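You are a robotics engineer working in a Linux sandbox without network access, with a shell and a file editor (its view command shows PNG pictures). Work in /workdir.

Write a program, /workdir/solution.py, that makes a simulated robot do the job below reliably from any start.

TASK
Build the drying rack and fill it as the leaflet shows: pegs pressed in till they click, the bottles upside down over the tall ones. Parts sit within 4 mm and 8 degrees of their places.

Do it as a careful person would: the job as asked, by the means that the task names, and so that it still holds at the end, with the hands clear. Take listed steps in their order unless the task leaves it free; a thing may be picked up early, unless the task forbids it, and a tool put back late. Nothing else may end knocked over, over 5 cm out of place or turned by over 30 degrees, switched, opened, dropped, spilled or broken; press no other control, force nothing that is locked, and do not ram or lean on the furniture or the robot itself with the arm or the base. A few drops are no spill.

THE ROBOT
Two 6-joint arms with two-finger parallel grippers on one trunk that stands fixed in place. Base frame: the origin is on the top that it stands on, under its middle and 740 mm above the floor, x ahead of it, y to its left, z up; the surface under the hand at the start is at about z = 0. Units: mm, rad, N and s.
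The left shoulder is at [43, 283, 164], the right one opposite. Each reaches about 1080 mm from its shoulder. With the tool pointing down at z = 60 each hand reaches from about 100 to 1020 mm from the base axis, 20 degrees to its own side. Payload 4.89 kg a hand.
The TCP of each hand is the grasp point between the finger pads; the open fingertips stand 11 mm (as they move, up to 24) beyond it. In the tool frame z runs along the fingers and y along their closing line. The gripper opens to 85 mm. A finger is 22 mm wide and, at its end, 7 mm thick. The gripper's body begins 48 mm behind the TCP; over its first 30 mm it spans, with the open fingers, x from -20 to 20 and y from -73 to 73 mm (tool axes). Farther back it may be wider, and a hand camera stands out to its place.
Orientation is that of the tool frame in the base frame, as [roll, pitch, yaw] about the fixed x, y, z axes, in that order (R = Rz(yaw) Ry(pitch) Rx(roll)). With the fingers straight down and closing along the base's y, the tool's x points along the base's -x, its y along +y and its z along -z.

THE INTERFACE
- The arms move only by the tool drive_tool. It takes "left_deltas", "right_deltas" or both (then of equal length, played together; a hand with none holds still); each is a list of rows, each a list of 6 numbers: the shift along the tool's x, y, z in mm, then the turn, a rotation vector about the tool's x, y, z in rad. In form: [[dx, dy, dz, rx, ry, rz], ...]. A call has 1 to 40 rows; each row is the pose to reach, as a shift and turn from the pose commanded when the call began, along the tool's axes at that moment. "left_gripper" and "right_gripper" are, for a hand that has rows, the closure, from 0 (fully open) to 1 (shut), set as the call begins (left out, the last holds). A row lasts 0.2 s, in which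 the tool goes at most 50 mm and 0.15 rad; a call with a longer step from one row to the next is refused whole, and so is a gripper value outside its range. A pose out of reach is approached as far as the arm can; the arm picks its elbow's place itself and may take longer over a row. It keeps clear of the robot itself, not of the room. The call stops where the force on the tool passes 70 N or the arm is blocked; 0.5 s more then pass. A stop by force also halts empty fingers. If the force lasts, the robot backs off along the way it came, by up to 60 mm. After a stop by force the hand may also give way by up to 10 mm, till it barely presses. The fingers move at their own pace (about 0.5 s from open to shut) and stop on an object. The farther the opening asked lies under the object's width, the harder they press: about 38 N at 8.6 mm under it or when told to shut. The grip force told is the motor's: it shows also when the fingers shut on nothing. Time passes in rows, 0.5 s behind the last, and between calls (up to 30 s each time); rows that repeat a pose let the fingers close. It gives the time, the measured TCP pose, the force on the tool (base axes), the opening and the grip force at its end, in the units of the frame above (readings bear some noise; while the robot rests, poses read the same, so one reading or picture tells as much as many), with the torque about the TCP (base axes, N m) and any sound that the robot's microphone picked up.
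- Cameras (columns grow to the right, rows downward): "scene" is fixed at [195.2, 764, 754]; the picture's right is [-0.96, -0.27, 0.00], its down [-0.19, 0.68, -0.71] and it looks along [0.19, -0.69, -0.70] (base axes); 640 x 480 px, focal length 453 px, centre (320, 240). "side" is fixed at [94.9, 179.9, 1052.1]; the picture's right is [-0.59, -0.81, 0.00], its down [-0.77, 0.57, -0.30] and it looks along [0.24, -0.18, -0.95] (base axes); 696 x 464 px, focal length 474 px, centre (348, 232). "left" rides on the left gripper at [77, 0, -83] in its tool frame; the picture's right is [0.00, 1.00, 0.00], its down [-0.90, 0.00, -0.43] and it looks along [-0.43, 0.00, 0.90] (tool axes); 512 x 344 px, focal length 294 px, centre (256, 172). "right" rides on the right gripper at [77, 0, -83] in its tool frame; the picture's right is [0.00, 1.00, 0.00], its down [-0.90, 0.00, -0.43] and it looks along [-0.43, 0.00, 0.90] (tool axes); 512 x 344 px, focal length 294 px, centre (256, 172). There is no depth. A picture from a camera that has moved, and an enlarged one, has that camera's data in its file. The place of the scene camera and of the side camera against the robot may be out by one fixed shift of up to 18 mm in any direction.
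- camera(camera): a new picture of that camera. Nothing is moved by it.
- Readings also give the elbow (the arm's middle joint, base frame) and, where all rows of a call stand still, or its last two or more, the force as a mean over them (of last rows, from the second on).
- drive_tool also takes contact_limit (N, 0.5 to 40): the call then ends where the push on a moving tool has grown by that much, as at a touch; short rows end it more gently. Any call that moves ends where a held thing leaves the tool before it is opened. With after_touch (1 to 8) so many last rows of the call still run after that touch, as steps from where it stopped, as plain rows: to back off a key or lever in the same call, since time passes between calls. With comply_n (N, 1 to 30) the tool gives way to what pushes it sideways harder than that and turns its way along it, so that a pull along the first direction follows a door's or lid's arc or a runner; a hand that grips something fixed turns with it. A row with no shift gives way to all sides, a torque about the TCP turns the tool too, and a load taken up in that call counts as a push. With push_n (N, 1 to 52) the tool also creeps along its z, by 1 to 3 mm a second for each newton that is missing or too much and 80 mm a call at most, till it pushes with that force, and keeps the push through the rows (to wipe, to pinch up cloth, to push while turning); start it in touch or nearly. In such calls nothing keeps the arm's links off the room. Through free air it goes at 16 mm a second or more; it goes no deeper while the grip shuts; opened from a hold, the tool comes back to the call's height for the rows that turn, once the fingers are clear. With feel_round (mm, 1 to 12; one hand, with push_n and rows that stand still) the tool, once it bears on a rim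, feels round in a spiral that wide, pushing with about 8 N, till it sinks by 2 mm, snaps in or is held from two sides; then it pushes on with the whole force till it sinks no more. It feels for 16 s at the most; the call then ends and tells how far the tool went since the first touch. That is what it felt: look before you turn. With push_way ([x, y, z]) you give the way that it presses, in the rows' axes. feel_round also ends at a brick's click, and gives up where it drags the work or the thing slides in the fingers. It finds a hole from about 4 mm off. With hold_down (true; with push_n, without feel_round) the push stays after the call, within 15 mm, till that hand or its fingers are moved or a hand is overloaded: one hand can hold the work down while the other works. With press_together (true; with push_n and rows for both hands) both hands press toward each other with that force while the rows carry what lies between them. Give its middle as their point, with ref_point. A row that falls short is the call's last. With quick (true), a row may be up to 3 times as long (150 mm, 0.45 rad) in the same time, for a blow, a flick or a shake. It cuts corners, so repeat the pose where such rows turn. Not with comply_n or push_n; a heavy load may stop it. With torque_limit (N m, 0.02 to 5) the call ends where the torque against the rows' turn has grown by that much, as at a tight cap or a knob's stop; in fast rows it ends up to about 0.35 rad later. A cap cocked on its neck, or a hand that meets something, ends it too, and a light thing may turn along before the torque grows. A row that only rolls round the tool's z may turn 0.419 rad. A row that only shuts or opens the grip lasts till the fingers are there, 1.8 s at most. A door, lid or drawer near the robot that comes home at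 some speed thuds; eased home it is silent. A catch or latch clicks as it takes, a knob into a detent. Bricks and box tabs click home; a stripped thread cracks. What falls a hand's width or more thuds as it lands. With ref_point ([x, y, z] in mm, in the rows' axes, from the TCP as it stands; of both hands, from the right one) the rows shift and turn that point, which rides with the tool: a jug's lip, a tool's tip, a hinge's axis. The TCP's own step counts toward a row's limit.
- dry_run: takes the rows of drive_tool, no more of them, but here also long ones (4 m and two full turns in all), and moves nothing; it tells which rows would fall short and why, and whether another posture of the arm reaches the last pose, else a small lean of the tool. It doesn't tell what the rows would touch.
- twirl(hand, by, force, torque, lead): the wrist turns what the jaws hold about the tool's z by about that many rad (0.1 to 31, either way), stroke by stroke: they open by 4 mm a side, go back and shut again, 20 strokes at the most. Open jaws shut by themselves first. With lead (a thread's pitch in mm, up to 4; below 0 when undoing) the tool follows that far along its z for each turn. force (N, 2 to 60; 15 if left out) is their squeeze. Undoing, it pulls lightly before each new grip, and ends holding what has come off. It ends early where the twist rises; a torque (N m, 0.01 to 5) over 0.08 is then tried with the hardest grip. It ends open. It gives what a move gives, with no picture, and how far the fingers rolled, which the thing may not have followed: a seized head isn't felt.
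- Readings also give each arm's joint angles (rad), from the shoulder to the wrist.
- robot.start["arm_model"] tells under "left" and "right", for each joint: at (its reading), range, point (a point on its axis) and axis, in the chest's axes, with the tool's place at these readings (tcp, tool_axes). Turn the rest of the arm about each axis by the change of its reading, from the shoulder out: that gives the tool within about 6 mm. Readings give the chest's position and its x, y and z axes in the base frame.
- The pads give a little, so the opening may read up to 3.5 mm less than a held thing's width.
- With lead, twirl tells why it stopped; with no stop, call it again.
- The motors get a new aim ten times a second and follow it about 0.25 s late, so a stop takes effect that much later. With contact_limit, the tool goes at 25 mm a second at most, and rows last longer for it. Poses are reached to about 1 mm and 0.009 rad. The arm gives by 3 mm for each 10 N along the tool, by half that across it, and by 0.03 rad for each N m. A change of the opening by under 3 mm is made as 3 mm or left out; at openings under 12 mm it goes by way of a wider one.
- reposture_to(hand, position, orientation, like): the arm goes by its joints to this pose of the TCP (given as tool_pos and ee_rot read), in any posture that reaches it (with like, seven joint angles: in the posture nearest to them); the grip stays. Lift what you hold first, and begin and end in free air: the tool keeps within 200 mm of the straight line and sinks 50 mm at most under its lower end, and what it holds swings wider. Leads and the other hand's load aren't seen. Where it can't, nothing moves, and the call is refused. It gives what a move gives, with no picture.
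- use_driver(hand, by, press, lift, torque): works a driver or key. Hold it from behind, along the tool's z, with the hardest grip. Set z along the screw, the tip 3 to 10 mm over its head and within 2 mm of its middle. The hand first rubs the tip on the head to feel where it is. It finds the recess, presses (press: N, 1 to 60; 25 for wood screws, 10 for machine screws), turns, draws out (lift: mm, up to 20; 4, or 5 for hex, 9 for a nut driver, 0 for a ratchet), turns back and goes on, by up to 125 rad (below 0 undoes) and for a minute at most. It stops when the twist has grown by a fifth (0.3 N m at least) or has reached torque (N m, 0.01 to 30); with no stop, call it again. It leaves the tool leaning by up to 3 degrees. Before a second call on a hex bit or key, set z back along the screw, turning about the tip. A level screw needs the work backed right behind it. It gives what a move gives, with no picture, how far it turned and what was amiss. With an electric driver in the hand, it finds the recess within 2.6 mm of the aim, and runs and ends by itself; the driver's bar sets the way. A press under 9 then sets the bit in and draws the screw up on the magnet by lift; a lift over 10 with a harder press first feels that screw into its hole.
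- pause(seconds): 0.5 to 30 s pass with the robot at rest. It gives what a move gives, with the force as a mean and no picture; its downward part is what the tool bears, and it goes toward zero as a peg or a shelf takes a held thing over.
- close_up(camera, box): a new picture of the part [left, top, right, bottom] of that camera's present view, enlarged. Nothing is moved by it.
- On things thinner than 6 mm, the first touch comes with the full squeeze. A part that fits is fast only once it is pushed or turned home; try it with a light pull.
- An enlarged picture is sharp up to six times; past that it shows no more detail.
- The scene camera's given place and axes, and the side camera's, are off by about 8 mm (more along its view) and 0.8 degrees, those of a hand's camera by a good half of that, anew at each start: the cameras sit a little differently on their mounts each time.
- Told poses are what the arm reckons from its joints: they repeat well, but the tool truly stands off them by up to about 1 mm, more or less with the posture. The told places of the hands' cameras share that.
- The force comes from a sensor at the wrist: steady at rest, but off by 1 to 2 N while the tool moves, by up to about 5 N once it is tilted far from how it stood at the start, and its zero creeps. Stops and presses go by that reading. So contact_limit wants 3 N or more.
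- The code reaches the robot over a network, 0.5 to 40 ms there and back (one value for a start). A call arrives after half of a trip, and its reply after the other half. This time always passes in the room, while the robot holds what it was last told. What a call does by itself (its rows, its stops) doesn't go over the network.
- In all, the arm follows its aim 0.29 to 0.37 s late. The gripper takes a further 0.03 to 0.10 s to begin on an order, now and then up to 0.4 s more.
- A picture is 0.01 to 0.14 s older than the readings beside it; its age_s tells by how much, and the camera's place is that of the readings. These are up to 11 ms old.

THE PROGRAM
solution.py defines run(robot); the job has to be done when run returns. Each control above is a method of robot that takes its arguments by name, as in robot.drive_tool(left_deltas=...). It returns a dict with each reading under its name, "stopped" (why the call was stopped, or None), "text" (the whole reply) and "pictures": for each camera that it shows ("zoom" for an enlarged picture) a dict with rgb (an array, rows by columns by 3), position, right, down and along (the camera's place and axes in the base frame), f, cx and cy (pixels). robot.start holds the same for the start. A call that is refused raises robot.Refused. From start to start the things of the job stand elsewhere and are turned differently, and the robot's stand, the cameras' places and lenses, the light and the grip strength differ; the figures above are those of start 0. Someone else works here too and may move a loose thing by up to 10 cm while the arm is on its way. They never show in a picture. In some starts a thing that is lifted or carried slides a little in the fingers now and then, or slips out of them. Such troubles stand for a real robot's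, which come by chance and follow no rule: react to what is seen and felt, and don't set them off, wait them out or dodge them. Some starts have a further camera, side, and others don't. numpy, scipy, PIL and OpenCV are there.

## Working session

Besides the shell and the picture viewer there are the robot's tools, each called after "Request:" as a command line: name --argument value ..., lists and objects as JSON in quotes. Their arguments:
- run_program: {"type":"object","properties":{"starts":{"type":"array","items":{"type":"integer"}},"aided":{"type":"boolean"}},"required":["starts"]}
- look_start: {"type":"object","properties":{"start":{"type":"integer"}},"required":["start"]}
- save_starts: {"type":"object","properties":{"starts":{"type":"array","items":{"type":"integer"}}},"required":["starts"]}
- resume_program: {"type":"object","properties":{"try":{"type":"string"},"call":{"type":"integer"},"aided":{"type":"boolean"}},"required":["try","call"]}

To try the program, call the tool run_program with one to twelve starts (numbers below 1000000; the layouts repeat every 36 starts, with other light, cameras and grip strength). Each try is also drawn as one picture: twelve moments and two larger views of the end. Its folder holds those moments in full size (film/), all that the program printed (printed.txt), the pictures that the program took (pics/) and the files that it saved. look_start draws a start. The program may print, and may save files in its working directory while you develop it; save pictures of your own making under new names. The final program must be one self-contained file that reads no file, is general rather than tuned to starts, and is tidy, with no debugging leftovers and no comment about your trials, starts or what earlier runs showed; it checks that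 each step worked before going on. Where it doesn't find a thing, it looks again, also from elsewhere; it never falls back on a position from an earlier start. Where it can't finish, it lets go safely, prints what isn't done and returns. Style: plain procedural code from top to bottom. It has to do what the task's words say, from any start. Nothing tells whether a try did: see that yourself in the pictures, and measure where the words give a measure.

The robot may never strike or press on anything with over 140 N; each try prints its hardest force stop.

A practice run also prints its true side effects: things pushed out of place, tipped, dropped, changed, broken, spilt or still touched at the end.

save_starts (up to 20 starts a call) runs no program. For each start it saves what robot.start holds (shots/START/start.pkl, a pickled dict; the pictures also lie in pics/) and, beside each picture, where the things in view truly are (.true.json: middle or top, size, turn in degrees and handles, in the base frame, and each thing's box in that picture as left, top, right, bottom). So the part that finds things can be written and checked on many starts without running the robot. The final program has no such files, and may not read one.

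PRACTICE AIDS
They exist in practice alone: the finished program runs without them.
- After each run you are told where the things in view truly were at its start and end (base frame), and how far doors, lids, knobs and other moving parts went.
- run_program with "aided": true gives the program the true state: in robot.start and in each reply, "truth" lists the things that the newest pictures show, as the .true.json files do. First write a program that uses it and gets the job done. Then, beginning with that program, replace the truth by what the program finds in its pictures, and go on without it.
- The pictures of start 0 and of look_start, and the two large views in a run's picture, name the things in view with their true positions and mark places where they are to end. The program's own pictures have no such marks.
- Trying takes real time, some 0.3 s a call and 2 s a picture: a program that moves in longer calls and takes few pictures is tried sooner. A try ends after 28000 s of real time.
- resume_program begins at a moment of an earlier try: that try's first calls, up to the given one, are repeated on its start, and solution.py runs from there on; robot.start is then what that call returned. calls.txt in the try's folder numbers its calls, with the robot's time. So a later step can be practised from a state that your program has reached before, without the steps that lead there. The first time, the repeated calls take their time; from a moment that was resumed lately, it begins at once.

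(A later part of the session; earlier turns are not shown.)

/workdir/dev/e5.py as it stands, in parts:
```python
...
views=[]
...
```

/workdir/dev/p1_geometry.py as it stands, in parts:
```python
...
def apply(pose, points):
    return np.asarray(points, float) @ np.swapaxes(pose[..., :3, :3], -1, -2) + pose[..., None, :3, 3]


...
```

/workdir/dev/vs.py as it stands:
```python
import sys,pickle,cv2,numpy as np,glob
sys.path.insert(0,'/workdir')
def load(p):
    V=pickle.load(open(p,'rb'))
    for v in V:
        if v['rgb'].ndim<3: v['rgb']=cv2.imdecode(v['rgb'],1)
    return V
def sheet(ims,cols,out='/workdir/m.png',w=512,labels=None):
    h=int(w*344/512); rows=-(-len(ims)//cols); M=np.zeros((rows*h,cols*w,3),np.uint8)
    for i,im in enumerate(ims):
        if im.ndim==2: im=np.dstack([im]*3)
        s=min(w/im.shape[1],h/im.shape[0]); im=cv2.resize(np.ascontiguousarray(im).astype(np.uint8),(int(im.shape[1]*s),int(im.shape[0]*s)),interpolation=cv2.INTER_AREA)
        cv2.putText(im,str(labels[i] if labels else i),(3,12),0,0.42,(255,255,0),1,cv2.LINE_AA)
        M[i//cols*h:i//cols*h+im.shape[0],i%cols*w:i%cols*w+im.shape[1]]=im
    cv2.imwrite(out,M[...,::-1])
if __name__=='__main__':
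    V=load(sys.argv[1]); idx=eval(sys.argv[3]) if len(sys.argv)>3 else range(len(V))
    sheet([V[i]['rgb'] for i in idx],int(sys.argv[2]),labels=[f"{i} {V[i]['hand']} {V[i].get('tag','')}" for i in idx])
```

Request:
run_program --starts '[5,7,9,21,22,23,47,86,100,139]' --aided true

```text
start 5: the program ran to its end; ended at 24 s after 41 calls; force stops 0; side effects: none; picture: runs/009_start5/film.png
truly, at the start (base frame, mm): white peg deck middle [439.0, 277.0, 24.0], turned 0.0 degrees; small blue bottle middle [414.0, -200.0, 62.0], turned -104.0 degrees; small blue bottle middle [443.0, -321.0, 62.0], turned -169.0 degrees; small blue bottle middle [453.0, -417.0, 62.0], turned 120.0 degrees; black collar middle [165.0, 292.0, 9.0], turned -57.0 degrees; orange seal middle [315.0, -200.0, 17.0], turned -90.0 degrees; black collar middle [292.0, 170.0, 15.0], turned -176.0 degrees; orange seal middle [315.0, -275.0, 17.0], turned -90.0 degrees; teal brush holder middle [235.0, -411.0, 37.0], turned 85.0 degrees; pink neck brush middle [382.0, -355.0, 70.0], turned -90.0 degrees; tall green peg middle [230.0, -190.0, 51.0], turned -90.0 degrees; tall green peg middle [230.0, -245.0, 51.0], turned -90.0 degrees; tall green peg middle [230.0, -300.0, 51.0], turned -90.0 degrees; short yellow peg middle [275.0, 236.0, 12.0], turned 161.0 degrees; short yellow peg middle [172.0, 366.0, 6.0], turned 79.0 degrees; short yellow peg middle [262.0, 347.0, 12.0], turned 38.0 degrees
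truly, at the end (base frame, mm): white peg deck middle [439.0, 277.0, 24.0], turned 0.0 degrees; small blue bottle middle [414.0, -200.0, 62.0], turned -104.0 degrees; small blue bottle middle [443.0, -321.0, 62.0], turned -169.0 degrees; small blue bottle middle [453.0, -417.0, 62.0], turned 120.0 degrees; black collar middle [165.0, 292.0, 9.0], turned -57.0 degrees; orange seal middle [315.0, -200.0, 17.0], turned -90.0 degrees; black collar middle [292.0, 170.0, 15.0], turned -176.0 degrees; orange seal middle [315.0, -275.0, 17.0], turned -90.0 degrees; teal brush holder middle [235.0, -411.0, 37.0], turned 85.0 degrees; pink neck brush middle [382.0, -355.0, 70.0], turned -90.0 degrees; tall green peg middle [230.0, -190.0, 51.0], turned -90.0 degrees; tall green peg middle [230.0, -245.0, 51.0], turned -90.0 degrees; tall green peg middle [230.0, -300.0, 51.0], turned -90.0 degrees; short yellow peg middle [275.0, 236.0, 12.0], turned 161.0 degrees; short yellow peg middle [172.0, 366.0, 6.0], turned 79.0 degrees; short yellow peg middle [262.0, 347.0, 12.0], turned 38.0 degrees

start 7: the program ran to its end; ended at 24 s after 41 calls; force stops 0; side effects: none; picture: runs/009_start7/film.png
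truly, at the start (base frame, mm): white peg deck middle [360.0, 250.0, 24.0], turned -90.0 degrees; small blue bottle middle [434.0, -126.0, 62.0], turned 50.0 degrees; small blue bottle middle [388.0, -272.0, 62.0], turned 125.0 degrees; small blue bottle middle [392.0, -377.0, 62.0], turned 77.0 degrees; black collar middle [247.0, 243.0, 15.0], turned -80.0 degrees; orange seal middle [265.0, -200.0, 17.0], turned -90.0 degrees; black collar middle [180.0, 177.0, 15.0], turned 2.0 degrees; orange seal middle [265.0, -275.0, 17.0], turned -90.0 degrees; teal brush holder middle [250.0, -396.0, 37.0], turned 151.0 degrees; pink neck brush middle [332.0, -355.0, 70.0], turned -90.0 degrees; tall green peg middle [180.0, -190.0, 51.0], turned -90.0 degrees; tall green peg middle [180.0, -245.0, 51.0], turned -90.0 degrees; tall green peg middle [180.0, -300.0, 51.0], turned -90.0 degrees; short yellow peg middle [116.0, 321.0, 6.0], turned -21.0 degrees; short yellow peg middle [129.0, 240.0, 6.0], turned -145.0 degrees; short yellow peg middle [203.0, 233.0, 12.0], turned 50.0 degrees
truly, at the end (base frame, mm): white peg deck middle [360.0, 250.0, 24.0], turned -90.0 degrees; small blue bottle middle [434.0, -126.0, 62.0], turned 50.0 degrees; small blue bottle middle [388.0, -272.0, 62.0], turned 125.0 degrees; small blue bottle middle [392.0, -377.0, 62.0], turned 77.0 degrees; black collar middle [247.0, 243.0, 15.0], turned -80.0 degrees; orange seal middle [265.0, -200.0, 17.0], turned -90.0 degrees; black collar middle [180.0, 177.0, 15.0], turned 2.0 degrees; orange seal middle [265.0, -275.0, 17.0], turned -90.0 degrees; teal brush holder middle [250.0, -396.0, 37.0], turned 151.0 degrees; pink neck brush middle [332.0, -355.0, 70.0], turned -90.0 degrees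; tall green peg middle [180.0, -190.0, 51.0], turned -90.0 degrees; tall green peg middle [180.0, -245.0, 51.0], turned -90.0 degrees; tall green peg middle [180.0, -300.0, 51.0], turned -90.0 degrees; short yellow peg middle [116.0, 321.0, 6.0], turned -21.0 degrees; short yellow peg middle [129.0, 240.0, 6.0], turned -145.0 degrees; short yellow peg middle [203.0, 233.0, 12.0], turned 50.0 degrees

start 9: the program ran to its end; ended at 23 s after 41 calls; force stops 0; side effects: none; picture: runs/009_start9/film.png
truly, at the start (base frame, mm): white peg deck middle [410.0, 350.0, 24.0], turned -90.0 degrees; small blue bottle middle [472.0, 2.0, 62.0], turned -102.0 degrees; small blue bottle middle [438.0, -299.0, 62.0], turned 101.0 degrees; small blue bottle middle [249.0, -395.0, 21.0], turned -4.0 degrees; black collar middle [257.0, 375.0, 15.0], turned 86.0 degrees; orange seal middle [315.0, -100.0, 17.0], turned -90.0 degrees; black collar middle [201.0, 175.0, 15.0], turned 4.0 degrees; orange seal middle [315.0, -175.0, 17.0], turned -90.0 degrees; teal brush holder middle [146.0, -271.0, 16.0], turned -97.0 degrees; pink neck brush middle [382.0, -255.0, 70.0], turned -90.0 degrees; tall green peg middle [230.0, -90.0, 51.0], turned -90.0 degrees; tall green peg middle [230.0, -145.0, 51.0], turned -90.0 degrees; tall green peg middle [230.0, -200.0, 51.0], turned -90.0 degrees; short yellow peg middle [167.0, 382.0, 6.0], turned -102.0 degrees; short yellow peg middle [203.0, 361.0, 12.0], turned -62.0 degrees; short yellow peg middle [278.0, 452.0, 12.0], turned -63.0 degrees
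truly, at the end (base frame, mm): white peg deck middle [410.0, 350.0, 24.0], turned -90.0 degrees; small blue bottle middle [472.0, 2.0, 62.0], turned -102.0 degrees; small blue bottle middle [438.0, -299.0, 62.0], turned 101.0 degrees; small blue bottle middle [249.0, -395.0, 21.0], turned -4.0 degrees; black collar middle [257.0, 375.0, 15.0], turned 86.0 degrees; orange seal middle [315.0, -100.0, 17.0], turned -90.0 degrees; black collar middle [201.0, 175.0, 15.0], turned 4.0 degrees; orange seal middle [315.0, -175.0, 17.0], turned -90.0 degrees; teal brush holder middle [146.0, -271.0, 16.0], turned -97.0 degrees; pink neck brush middle [382.0, -255.0, 70.0], turned -90.0 degrees; tall green peg middle [230.0, -90.0, 51.0], turned -90.0 degrees; tall green peg middle [230.0, -145.0, 51.0], turned -90.0 degrees; tall green peg middle [230.0, -200.0, 51.0], turned -90.0 degrees; short yellow peg middle [167.0, 382.0, 6.0], turned -102.0 degrees; short yellow peg middle [203.0, 361.0, 12.0], turned -62.0 degrees; short yellow peg middle [278.0, 452.0, 12.0], turned -63.0 degrees

start 21: the program ran to its end; ended at 13 s after 21 calls; force stops 0; side effects: none; picture: runs/009_start21/film.png
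truly, at the start (base frame, mm): white peg deck middle [410.0, 250.0, 24.0], turned -90.0 degrees; small blue bottle middle [449.0, -37.0, 62.0], turned -179.0 degrees; small blue bottle middle [373.0, -412.0, 62.0], turned -87.0 degrees; small blue bottle middle [462.0, -402.0, 62.0], turned -143.0 degrees; black collar middle [287.0, 310.0, 15.0], turned -90.0 degrees; orange seal middle [315.0, -200.0, 17.0], turned -90.0 degrees; black collar middle [199.0, 42.0, 15.0], turned -98.0 degrees; orange seal middle [315.0, -275.0, 17.0], turned -90.0 degrees; pink neck brush middle [382.0, -355.0, 70.0], turned -90.0 degrees; tall green peg middle [230.0, -190.0, 51.0], turned -90.0 degrees; tall green peg middle [230.0, -245.0, 51.0], turned -90.0 degrees; tall green peg middle [230.0, -300.0, 51.0], turned -90.0 degrees; short yellow peg middle [283.0, 367.0, 12.0], turned 14.0 degrees; short yellow peg middle [193.0, 245.0, 12.0], turned 179.0 degrees; short yellow peg middle [165.0, 295.0, 6.0], turned 130.0 degrees; short yellow peg middle [206.0, 410.0, 6.0], turned 103.0 degrees
truly, at the end (base frame, mm): white peg deck middle [410.0, 250.0, 24.0], turned -90.0 degrees; small blue bottle middle [449.0, -37.0, 62.0], turned -179.0 degrees; small blue bottle middle [373.0, -412.0, 62.0], turned -87.0 degrees; small blue bottle middle [462.0, -402.0, 62.0], turned -143.0 degrees; black collar middle [287.0, 310.0, 15.0], turned -90.0 degrees; orange seal middle [315.0, -200.0, 17.0], turned -90.0 degrees; black collar middle [199.0, 42.0, 15.0], turned -98.0 degrees; orange seal middle [315.0, -275.0, 17.0], turned -90.0 degrees; pink neck brush middle [382.0, -355.0, 70.0], turned -90.0 degrees; tall green peg middle [230.0, -190.0, 51.0], turned -90.0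 degrees; tall green peg middle [230.0, -245.0, 51.0], turned -90.0 degrees; tall green peg middle [230.0, -300.0, 51.0], turned -90.0 degrees; short yellow peg middle [283.0, 367.0, 12.0], turned 14.0 degrees; short yellow peg middle [193.0, 245.0, 12.0], turned 179.0 degrees; short yellow peg middle [165.0, 295.0, 6.0], turned 130.0 degrees
right [330, -150, 0] Trouble('there is no free way for the right arm')
right [300, -480, 0] Trouble('there is no free way for the right arm')
right [130, -280, 0] Trouble('there is no free way for the right arm')
right [300, -300, 0] Trouble('there is no free way for the right arm')

start 22: the program ran to its end; ended at 22 s after 41 calls; force stops 0; side effects: none; picture: runs/009_start22/film.png
truly, at the start (base frame, mm): white peg deck middle [410.0, 250.0, 24.0], turned -90.0 degrees; small blue bottle middle [440.0, -146.0, 62.0], turned -65.0 degrees; small blue bottle middle [120.0, -161.0, 21.0], turned 82.0 degrees; small blue bottle middle [395.0, -266.0, 62.0], turned -82.0 degrees; black collar middle [254.0, 276.0, 15.0], turned 5.0 degrees; orange seal middle [315.0, -200.0, 17.0], turned -90.0 degrees; black collar middle [204.0, 115.0, 15.0], turned 153.0 degrees; orange seal middle [315.0, -275.0, 17.0], turned -90.0 degrees; teal brush holder middle [142.0, -266.0, 16.0], turned 78.0 degrees; pink neck brush middle [382.0, -355.0, 70.0], turned -90.0 degrees; tall green peg middle [230.0, -190.0, 51.0], turned -90.0 degrees; tall green peg middle [230.0, -245.0, 51.0], turned -90.0 degrees; tall green peg middle [230.0, -300.0, 51.0], turned -90.0 degrees; short yellow peg middle [169.0, 291.0, 6.0], turned 103.0 degrees; short yellow peg middle [301.0, 238.0, 12.0], turned 38.0 degrees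; short yellow peg middle [167.0, 347.0, 6.0], turned -166.0 degrees
truly, at the end (base frame, mm): white peg deck middle [410.0, 250.0, 24.0], turned -90.0 degrees; small blue bottle middle [440.0, -146.0, 62.0], turned -65.0 degrees; small blue bottle middle [120.0, -161.0, 21.0], turned 82.0 degrees; small blue bottle middle [395.0, -266.0, 62.0], turned -82.0 degrees; black collar middle [254.0, 276.0, 15.0], turned 5.0 degrees; orange seal middle [315.0, -200.0, 17.0], turned -90.0 degrees; black collar middle [204.0, 115.0, 15.0], turned 153.0 degrees; orange seal middle [315.0, -275.0, 17.0], turned -90.0 degrees; teal brush holder middle [142.0, -266.0, 16.0], turned 78.0 degrees; pink neck brush middle [382.0, -355.0, 70.0], turned -90.0 degrees; tall green peg middle [230.0, -190.0, 51.0], turned -90.0 degrees; tall green peg middle [230.0, -245.0, 51.0], turned -90.0 degrees; tall green peg middle [230.0, -300.0, 51.0], turned -90.0 degrees; short yellow peg middle [169.0, 291.0, 6.0], turned 103.0 degrees; short yellow peg middle [301.0, 238.0, 12.0], turned 38.0 degrees; short yellow peg middle [167.0, 347.0, 6.0], turned -166.0 degrees

start 23: the program ran to its end; ended at 24 s after 41 calls; force stops 0; side effects: none; picture: runs/009_start23/film.png
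truly, at the start (base frame, mm): white peg deck middle [410.0, 400.0, 24.0], turned -90.0 degrees; small blue bottle middle [414.0, -53.0, 62.0], turned 29.0 degrees; small blue bottle middle [399.0, -150.0, 62.0], turned 24.0 degrees; small blue bottle middle [478.0, -230.0, 62.0], turned -52.0 degrees; black collar middle [220.0, 380.0, 15.0], turned 79.0 degrees; orange seal middle [315.0, -50.0, 17.0], turned -90.0 degrees; black collar middle [219.0, 294.0, 15.0], turned 100.0 degrees; orange seal middle [315.0, -125.0, 17.0], turned -90.0 degrees; teal brush holder middle [277.0, -239.0, 37.0], turned -21.0 degrees; pink neck brush middle [382.0, -205.0, 70.0], turned -90.0 degrees; tall green peg middle [230.0, -40.0, 51.0], turned -90.0 degrees; tall green peg middle [230.0, -95.0, 51.0], turned -90.0 degrees; tall green peg middle [230.0, -150.0, 51.0], turned -90.0 degrees; short yellow peg middle [172.0, 558.0, 6.0], turned -70.0 degrees; short yellow peg middle [277.0, 429.0, 12.0], turned 126.0 degrees; short yellow peg middle [299.0, 507.0, 12.0], turned 120.0 degrees
truly, at the end (base frame, mm): white peg deck middle [410.0, 400.0, 24.0], turned -90.0 degrees; small blue bottle middle [414.0, -53.0, 62.0], turned 29.0 degrees; small blue bottle middle [399.0, -150.0, 62.0], turned 24.0 degrees; small blue bottle middle [478.0, -230.0, 62.0], turned -52.0 degrees; black collar middle [220.0, 380.0, 15.0], turned 79.0 degrees; orange seal middle [315.0, -50.0, 17.0], turned -90.0 degrees; orange seal middle [315.0, -125.0, 17.0], turned -90.0 degrees; teal brush holder middle [277.0, -239.0, 37.0], turned -21.0 degrees; pink neck brush middle [382.0, -205.0, 70.0], turned -90.0 degrees; tall green peg middle [230.0, -40.0, 51.0], turned -90.0 degrees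; tall green peg middle [230.0, -95.0, 51.0], turned -90.0 degrees; tall green peg middle [230.0, -150.0, 51.0], turned -90.0 degrees; short yellow peg middle [172.0, 558.0, 6.0], turned -70.0 degrees; short yellow peg middle [277.0, 429.0, 12.0], turned 126.0 degrees; short yellow peg middle [299.0, 507.0, 12.0], turned 120.0 degrees; short yellow peg middle [223.0, 102.0, 12.0], turned 5.0 degrees

start 47: the program ran to its end; ended at 12 s after 21 calls; force stops 0; side effects: none; picture: runs/009_start47/film.png
truly, at the start (base frame, mm): white peg deck middle [410.0, 250.0, 24.0], turned -90.0 degrees; small blue bottle middle [390.0, -201.0, 62.0], turned 174.0 degrees; small blue bottle middle [405.0, -490.0, 21.0], turned -173.0 degrees; small blue bottle middle [440.0, -399.0, 62.0], turned -49.0 degrees; black collar middle [179.0, 305.0, 12.0], turned 164.0 degrees; orange seal middle [315.0, -200.0, 17.0], turned -90.0 degrees; black collar middle [274.0, 138.0, 15.0], turned -44.0 degrees; orange seal middle [315.0, -275.0, 17.0], turned -90.0 degrees; teal brush holder middle [295.0, -367.0, 37.0], turned -76.0 degrees; pink neck brush middle [382.0, -355.0, 70.0], turned -90.0 degrees; tall green peg middle [230.0, -190.0, 51.0], turned -90.0 degrees; tall green peg middle [230.0, -245.0, 51.0], turned -90.0 degrees; tall green peg middle [230.0, -300.0, 51.0], turned -90.0 degrees; short yellow peg middle [203.0, 259.0, 12.0], turned -110.0 degrees; short yellow peg middle [289.0, 254.0, 12.0], turned -174.0 degrees; short yellow peg middle [166.0, 256.0, 6.0], turned -71.0 degrees
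truly, at the end (base frame, mm): white peg deck middle [410.0, 250.0, 24.0], turned -90.0 degrees; small blue bottle middle [390.0, -201.0, 62.0], turned 174.0 degrees; small blue bottle middle [405.0, -490.0, 21.0], turned -173.0 degrees; small blue bottle middle [440.0, -399.0, 62.0], turned -49.0 degrees; black collar middle [179.0, 305.0, 12.0], turned 164.0 degrees; orange seal middle [315.0, -200.0, 17.0], turned -90.0 degrees; black collar middle [274.0, 138.0, 15.0], turned -44.0 degrees; orange seal middle [315.0, -275.0, 17.0], turned -90.0 degrees; teal brush holder middle [295.0, -367.0, 37.0], turned -76.0 degrees; pink neck brush middle [382.0, -355.0, 70.0], turned -90.0 degrees; tall green peg middle [230.0, -190.0, 51.0], turned -90.0 degrees; tall green peg middle [230.0, -245.0, 51.0], turned -90.0 degrees; tall green peg middle [230.0, -300.0, 51.0], turned -90.0 degrees; short yellow peg middle [203.0, 259.0, 12.0], turned -110.0 degrees; short yellow peg middle [289.0, 254.0, 12.0], turned -174.0 degrees; short yellow peg middle [166.0, 256.0, 6.0], turned -71.0 degrees
right [330, -150, 0] Trouble('there is no free way for the right arm')
right [300, -480, 0] Trouble('there is no free way for the right arm')
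right [130, -280, 0] Trouble('there is no free way for the right arm')
right [300, -300, 0] Trouble('there is no free way for the right arm')

start 86: the program ran to its end; ended at 24 s after 41 calls; force stops 0; side effects: none; picture: runs/009_start86/film.png
truly, at the start (base frame, mm): white peg deck middle [410.0, 250.0, 24.0], turned -90.0 degrees; small blue bottle middle [489.0, -210.0, 62.0], turned 92.0 degrees; small blue bottle middle [460.0, -275.0, 62.0], turned -90.0 degrees; small blue bottle middle [499.0, -484.0, 21.0], turned -176.0 degrees; black collar middle [179.0, 365.0, 12.0], turned -58.0 degrees; orange seal middle [315.0, -200.0, 17.0], turned -90.0 degrees; black collar middle [190.0, 112.0, 14.0], turned -129.0 degrees; orange seal middle [315.0, -275.0, 17.0], turned -90.0 degrees; teal brush holder middle [298.0, -414.0, 37.0], turned -50.0 degrees; pink neck brush middle [382.0, -355.0, 70.0], turned -90.0 degrees; tall green peg middle [230.0, -190.0, 51.0], turned -90.0 degrees; tall green peg middle [230.0, -245.0, 51.0], turned -90.0 degrees; tall green peg middle [230.0, -300.0, 51.0], turned -90.0 degrees; short yellow peg middle [256.0, 317.0, 12.0], turned -103.0 degrees; short yellow peg middle [291.0, 275.0, 12.0], turned 19.0 degrees; short yellow peg middle [197.0, 235.0, 12.0], turned -139.0 degrees
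truly, at the end (base frame, mm): white peg deck middle [410.0, 250.0, 24.0], turned -90.0 degrees; small blue bottle middle [489.0, -210.0, 62.0], turned 92.0 degrees; small blue bottle middle [460.0, -275.0, 62.0], turned -90.0 degrees; small blue bottle middle [499.0, -484.0, 21.0], turned -176.0 degrees; black collar middle [179.0, 365.0, 12.0], turned -58.0 degrees; orange seal middle [315.0, -200.0, 17.0], turned -90.0 degrees; black collar middle [190.0, 112.0, 14.0], turned -129.0 degrees; orange seal middle [315.0, -275.0, 17.0], turned -90.0 degrees; teal brush holder middle [298.0, -414.0, 37.0], turned -50.0 degrees; pink neck brush middle [382.0, -355.0, 70.0], turned -90.0 degrees; tall green peg middle [230.0, -190.0, 51.0], turned -90.0 degrees; tall green peg middle [230.0, -245.0, 51.0], turned -90.0 degrees; tall green peg middle [230.0, -300.0, 51.0], turned -90.0 degrees; short yellow peg middle [256.0, 317.0, 12.0], turned -103.0 degrees; short yellow peg middle [291.0, 275.0, 12.0], turned 19.0 degrees; short yellow peg middle [197.0, 235.0, 12.0], turned -139.0 degrees

start 100: the program ran to its end; ended at 24 s after 41 calls; force stops 0; side effects: none; picture: runs/009_start100/film.png
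truly, at the start (base frame, mm): white peg deck middle [410.0, 250.0, 24.0], turned -90.0 degrees; small blue bottle middle [404.0, -193.0, 62.0], turned 139.0 degrees; small blue bottle middle [358.0, -414.0, 62.0], turned 88.0 degrees; small blue bottle middle [319.0, -488.0, 21.0], turned 1.0 degrees; black collar middle [177.0, 232.0, 12.0], turned 176.0 degrees; orange seal middle [315.0, -200.0, 17.0], turned -90.0 degrees; black collar middle [198.0, 86.0, 15.0], turned -72.0 degrees; orange seal middle [315.0, -275.0, 17.0], turned -90.0 degrees; teal brush holder middle [280.0, -343.0, 37.0], turned 152.0 degrees; pink neck brush middle [382.0, -355.0, 70.0], turned -90.0 degrees; tall green peg middle [230.0, -190.0, 51.0], turned -90.0 degrees; tall green peg middle [230.0, -245.0, 51.0], turned -90.0 degrees; tall green peg middle [230.0, -300.0, 51.0], turned -90.0 degrees; short yellow peg middle [260.0, 292.0, 12.0], turned -90.0 degrees; short yellow peg middle [200.0, 369.0, 12.0], turned -135.0 degrees; short yellow peg middle [270.0, 361.0, 12.0], turned -147.0 degrees
truly, at the end (base frame, mm): white peg deck middle [410.0, 250.0, 24.0], turned -90.0 degrees; small blue bottle middle [404.0, -193.0, 62.0], turned 139.0 degrees; small blue bottle middle [358.0, -414.0, 62.0], turned 88.0 degrees; small blue bottle middle [319.0, -488.0, 21.0], turned 1.0 degrees; black collar middle [177.0, 232.0, 12.0], turned 176.0 degrees; orange seal middle [315.0, -200.0, 17.0], turned -90.0 degrees; black collar middle [198.0, 86.0, 15.0], turned -72.0 degrees; orange seal middle [315.0, -275.0, 17.0], turned -90.0 degrees; teal brush holder middle [280.0, -343.0, 37.0], turned 152.0 degrees; pink neck brush middle [382.0, -355.0, 70.0], turned -90.0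 degrees; tall green peg middle [230.0, -190.0, 51.0], turned -90.0 degrees; tall green peg middle [230.0, -245.0, 51.0], turned -90.0 degrees; tall green peg middle [230.0, -300.0, 51.0], turned -90.0 degrees; short yellow peg middle [260.0, 292.0, 12.0], turned -90.0 degrees; short yellow peg middle [200.0, 369.0, 12.0], turned -135.0 degrees; short yellow peg middle [270.0, 361.0, 12.0], turned -147.0 degrees

start 139: the program ran to its end; ended at 23 s after 41 calls; force stops 0; side effects: none; picture: runs/009_start139/film.png
truly, at the start (base frame, mm): white peg deck middle [410.0, 250.0, 24.0], turned -90.0 degrees; small blue bottle middle [477.0, -117.0, 62.0], turned -81.0 degrees; small blue bottle middle [576.0, -294.0, 21.0], turned 83.0 degrees; small blue bottle middle [552.0, -489.0, 21.0], turned 51.0 degrees; black collar middle [287.0, 310.0, 15.0], turned -90.0 degrees; orange seal middle [315.0, -200.0, 17.0], turned -90.0 degrees; black collar middle [278.0, 154.0, 15.0], turned -3.0 degrees; orange seal middle [315.0, -275.0, 17.0], turned -90.0 degrees; teal brush holder middle [232.0, -402.0, 37.0], turned -103.0 degrees; pink neck brush middle [382.0, -355.0, 70.0], turned -90.0 degrees; tall green peg middle [230.0, -190.0, 51.0], turned -90.0 degrees; tall green peg middle [230.0, -245.0, 51.0], turned -90.0 degrees; tall green peg middle [230.0, -300.0, 51.0], turned -90.0 degrees; short yellow peg middle [163.0, 303.0, 6.0], turned 48.0 degrees; short yellow peg middle [263.0, 349.0, 12.0], turned -97.0 degrees; short yellow peg middle [165.0, 250.0, 6.0], turned 20.0 degrees
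truly, at the end (base frame, mm): white peg deck middle [410.0, 250.0, 24.0], turned -90.0 degrees; small blue bottle middle [477.0, -117.0, 62.0], turned -81.0 degrees; small blue bottle middle [576.0, -294.0, 21.0], turned 83.0 degrees; small blue bottle middle [552.0, -489.0, 21.0], turned 51.0 degrees; black collar middle [287.0, 310.0, 15.0], turned -90.0 degrees; orange seal middle [315.0, -200.0, 17.0], turned -90.0 degrees; black collar middle [278.0, 154.0, 15.0], turned -3.0 degrees; orange seal middle [315.0, -275.0, 17.0], turned -90.0 degrees; teal brush holder middle [232.0, -402.0, 37.0], turned -103.0 degrees; pink neck brush middle [382.0, -355.0, 70.0], turned -90.0 degrees; tall green peg middle [230.0, -190.0, 51.0], turned -90.0 degrees; tall green peg middle [230.0, -245.0, 51.0], turned -90.0 degrees; tall green peg middle [230.0, -300.0, 51.0], turned -90.0 degrees; short yellow peg middle [163.0, 303.0, 6.0], turned 48.0 degrees; short yellow peg middle [263.0, 349.0, 12.0], turned -97.0 degrees; short yellow peg middle [165.0, 250.0, 6.0], turned 20.0 degrees
```

```bash
cd /workdir; python3 - <<'E'
import pickle,numpy as np,sys
sys.path.insert(0,'dev')
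A=[]
for s in range(36):
    d=pickle.load(open(f'shots/{s}/start.pkl','rb')); A.append(np.r_[d['left_tool_pos'],d['right_tool_pos'],d['left_ee_rot'][2],d['right_ee_rot'][2]])
A=np.array(A); print(A.min(0),A.max(0)); print(A[21],A[11])
from vs import *
import glob
ims=[];lab=[]
for s in (5,7,9,21,22,23,47,86,100,139):
    V=load(f'runs/009_start{s}/views.pkl')
    for i in (0,4):
        if i<len(V): ims.append(V[i]['rgb']); lab.append(f'{s} {i}')
sheet(ims,4,w=400,labels=lab)
E
```

```text
[ 289.2      2.1    241.7    465.5   -436.5    242.7     -3.142   -3.142] [641.2   887.5   350.4   662.6   -33.7   349.9     3.142   3.142]
[ 556.7     66.4    311.     644.4   -425.9    283.3     -3.141    3.142] [ 554.1     86.6    304.8    558.5   -349.2    300.      -3.14     3.142]
```

View /workdir/m.png

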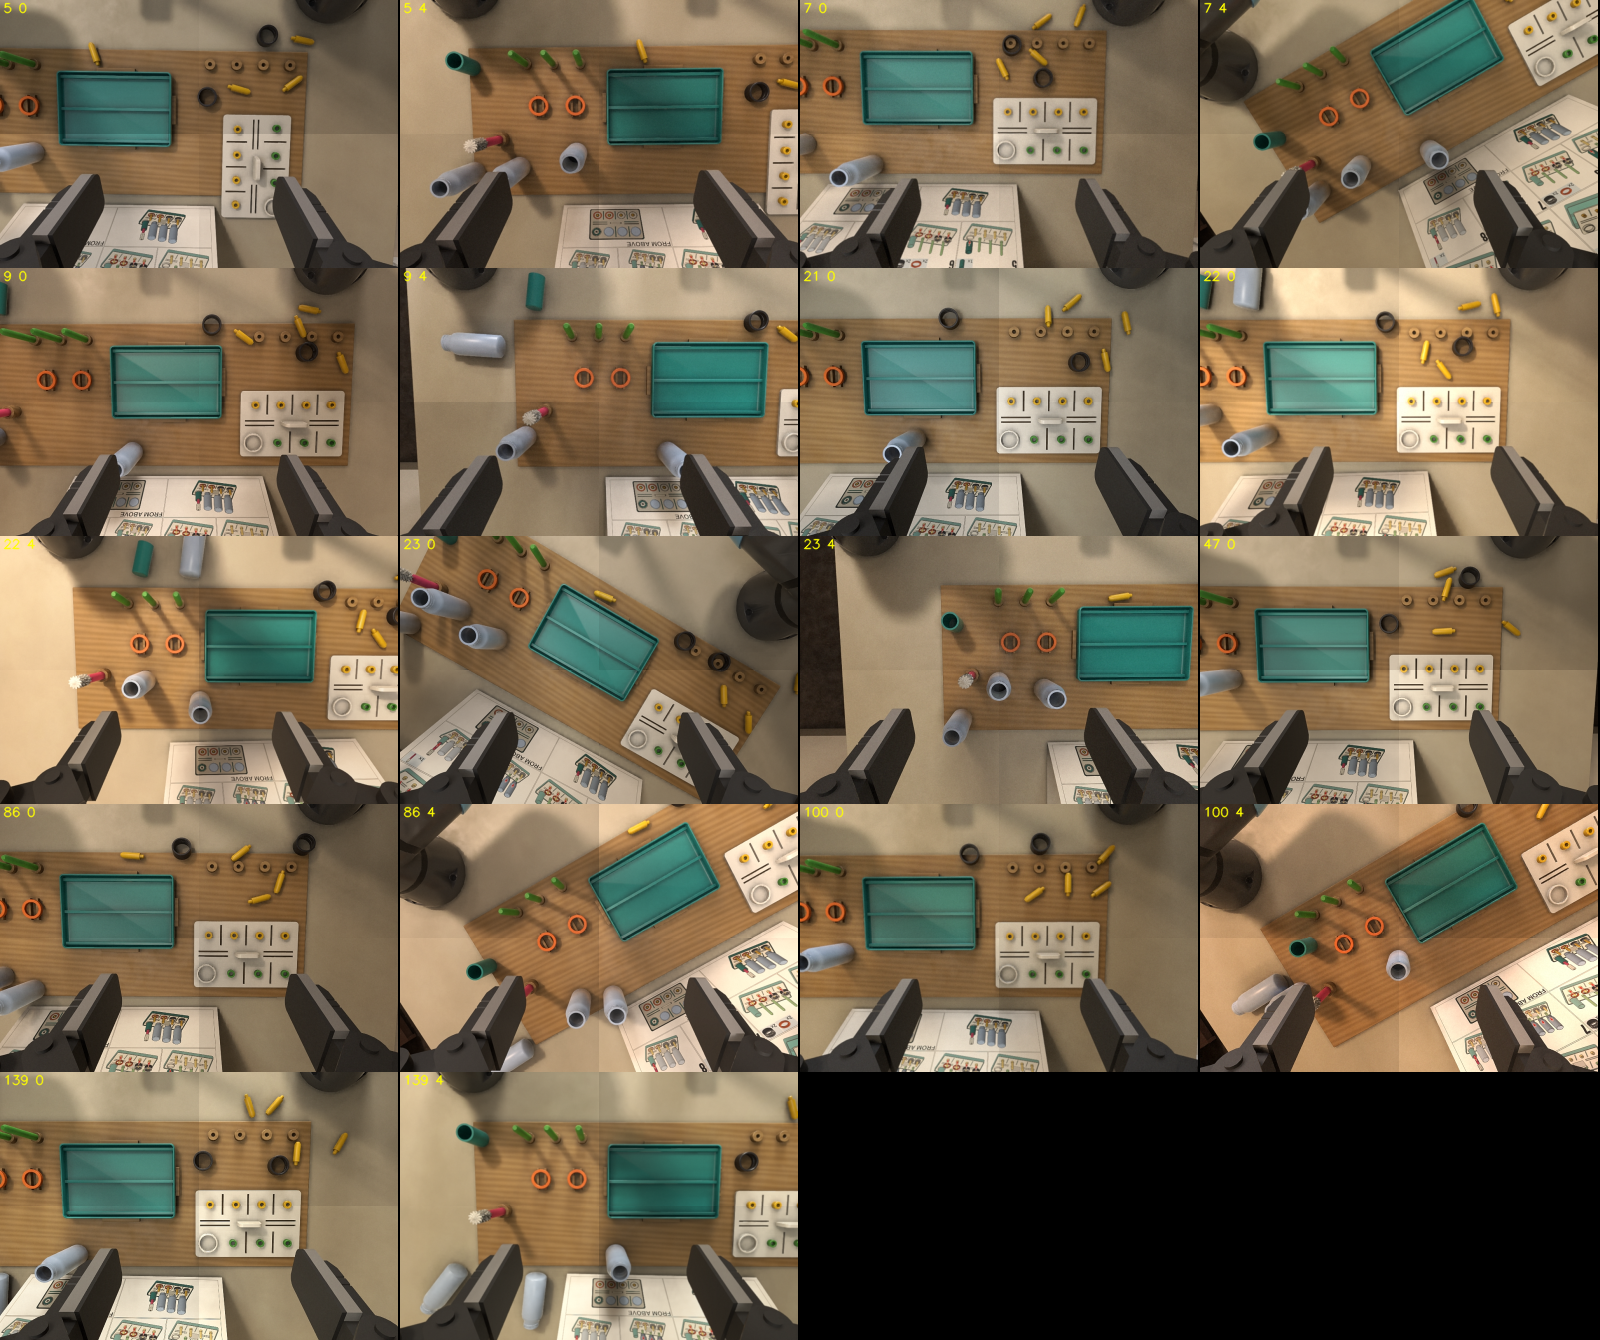

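```bash
cd /workdir; cat > dev/col1.py <<'E'
import sys; sys.path.insert(0,'/workdir/dev')
from vs import *
exec(open('/workdir/dev/p1_geometry.py').read())
def proj(v,P):
    d=apply(np.linalg.inv(v['mount']),P); return v['centre']+v['f']*d[...,:2]/d[...,2:]
ims=[];lab=[]
for s in (5,7,9,22,23,86,100,139):
    V=load(f'/workdir/runs/009_start{s}/views.pkl')
    seal=max([t['centre'] for t in V[0]['truth'] if 'seal' in t['name']],key=lambda c:c[1]); tray=np.array([seal[0],seal[1]+180,0])
    for h in (0,4):
        v=V[h]; g=np.array([(x,y,6) for x in np.linspace(90,170,9) for y in np.linspace(-100,100,15)])+tray
        uv=proj(v,g).astype(int); ok=(uv>0).all(1)&(uv<(1024,688)).all(1); wood=np.median(v['rgb'][uv[ok,1],uv[ok,0]],0)
        g=np.array([(x,y,0) for x in np.linspace(-180,-135,9) for y in np.linspace(-100,100,15)])+tray
        uv=proj(v,g).astype(int); ok=(uv>0).all(1)&(uv<(1024,688)).all(1); tab=np.median(v['rgb'][uv[ok,1],uv[ok,0]],0)
        print(s,v['hand'],wood,np.log(wood/wood[1]).round(2)[::2],tab,np.log(tab/tab[1]).round(2)[::2])
        canvas=np.zeros((344,512,3),np.float32); cnt=np.zeros((344,512))
        for v in V[h:h+4]:
            im=cv2.GaussianBlur(v['rgb'].astype(np.float32),(0,0),1.0); w=im/(wood/wood[1])*np.array([1.3,1,.66]); w=w.reshape(-1,3); w=w[w.max(1)>40]
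            t=w.sum(1); a=(w[:,0]-w[:,1])/t; b=(w[:,0]+w[:,1]-2*w[:,2])/t
            x=np.clip(256+a*450,0,511).astype(int); y=np.clip(250-b*230,0,343).astype(int)
            np.add.at(canvas,(y,x),w); np.add.at(cnt,(y,x),1)
        canvas=canvas/np.maximum(canvas.max(2,keepdims=True),1)*np.clip(np.log(cnt+1)/4,0,1)[...,None]*255
        canvas[250,::4]=255; canvas[::4,256]=255
        for k in range(-5,6): canvas[247:254,256+45*k]=255
        for k in range(-4,11): canvas[250-23*k,253:260]=255
        ims.append(canvas); lab.append(f"{s} {v['hand']}")
sheet(ims[:12],3,labels=lab)
E
python3 dev/col1.py
```

```text
5 left [129. 100.  67.] [ 0.25 -0.4 ] [160. 144. 121.] [ 0.11 -0.17]
5 right [104.  76.  47.] [ 0.31 -0.48] [176. 152. 121.] [ 0.15 -0.23]
7 left [147. 114.  79.] [ 0.25 -0.37] [179.5 161.5 135. ] [ 0.11 -0.18]
7 right [121.  92.  58.] [ 0.27 -0.46] [174. 156. 124.] [ 0.11 -0.23]
9 left [132.  98.  64.] [ 0.3  -0.43] [179. 155. 124.] [ 0.14 -0.22]
9 right [119.  90.  57.] [ 0.28 -0.46] [195. 175. 146.] [ 0.11 -0.18]
22 left [174. 134.  89.] [ 0.26 -0.41] [252. 222. 178.] [ 0.13 -0.22]
22 right [117.  85.  53.] [ 0.32 -0.47] [215. 187. 148.] [ 0.14 -0.23]
23 left [144. 110.  72.] [ 0.27 -0.42] [172. 155. 131.] [ 0.1  -0.17]
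23 right [141. 107.  66.] [ 0.28 -0.48] [178. 160. 132.] [ 0.11 -0.19]
86 left [136. 104.  68.] [ 0.27 -0.42] [181. 159. 129.] [ 0.13 -0.21]
86 right [149. 109.  71.] [ 0.31 -0.43] [226.  195.5 156.5] [ 0.14 -0.22]
100 left [123.  92.  58.] [ 0.29 -0.46] [175. 153. 119.] [ 0.13 -0.25]
100 right [134.  90.  52.] [ 0.4  -0.55] [202. 160. 116.] [ 0.23 -0.32]
139 left [123.  97.  65.] [ 0.24 -0.4 ] [180. 163. 132.] [ 0.1  -0.21]
139 right [98. 75. 46.] [ 0.27 -0.49] [182. 166. 132.] [ 0.09 -0.23]
```

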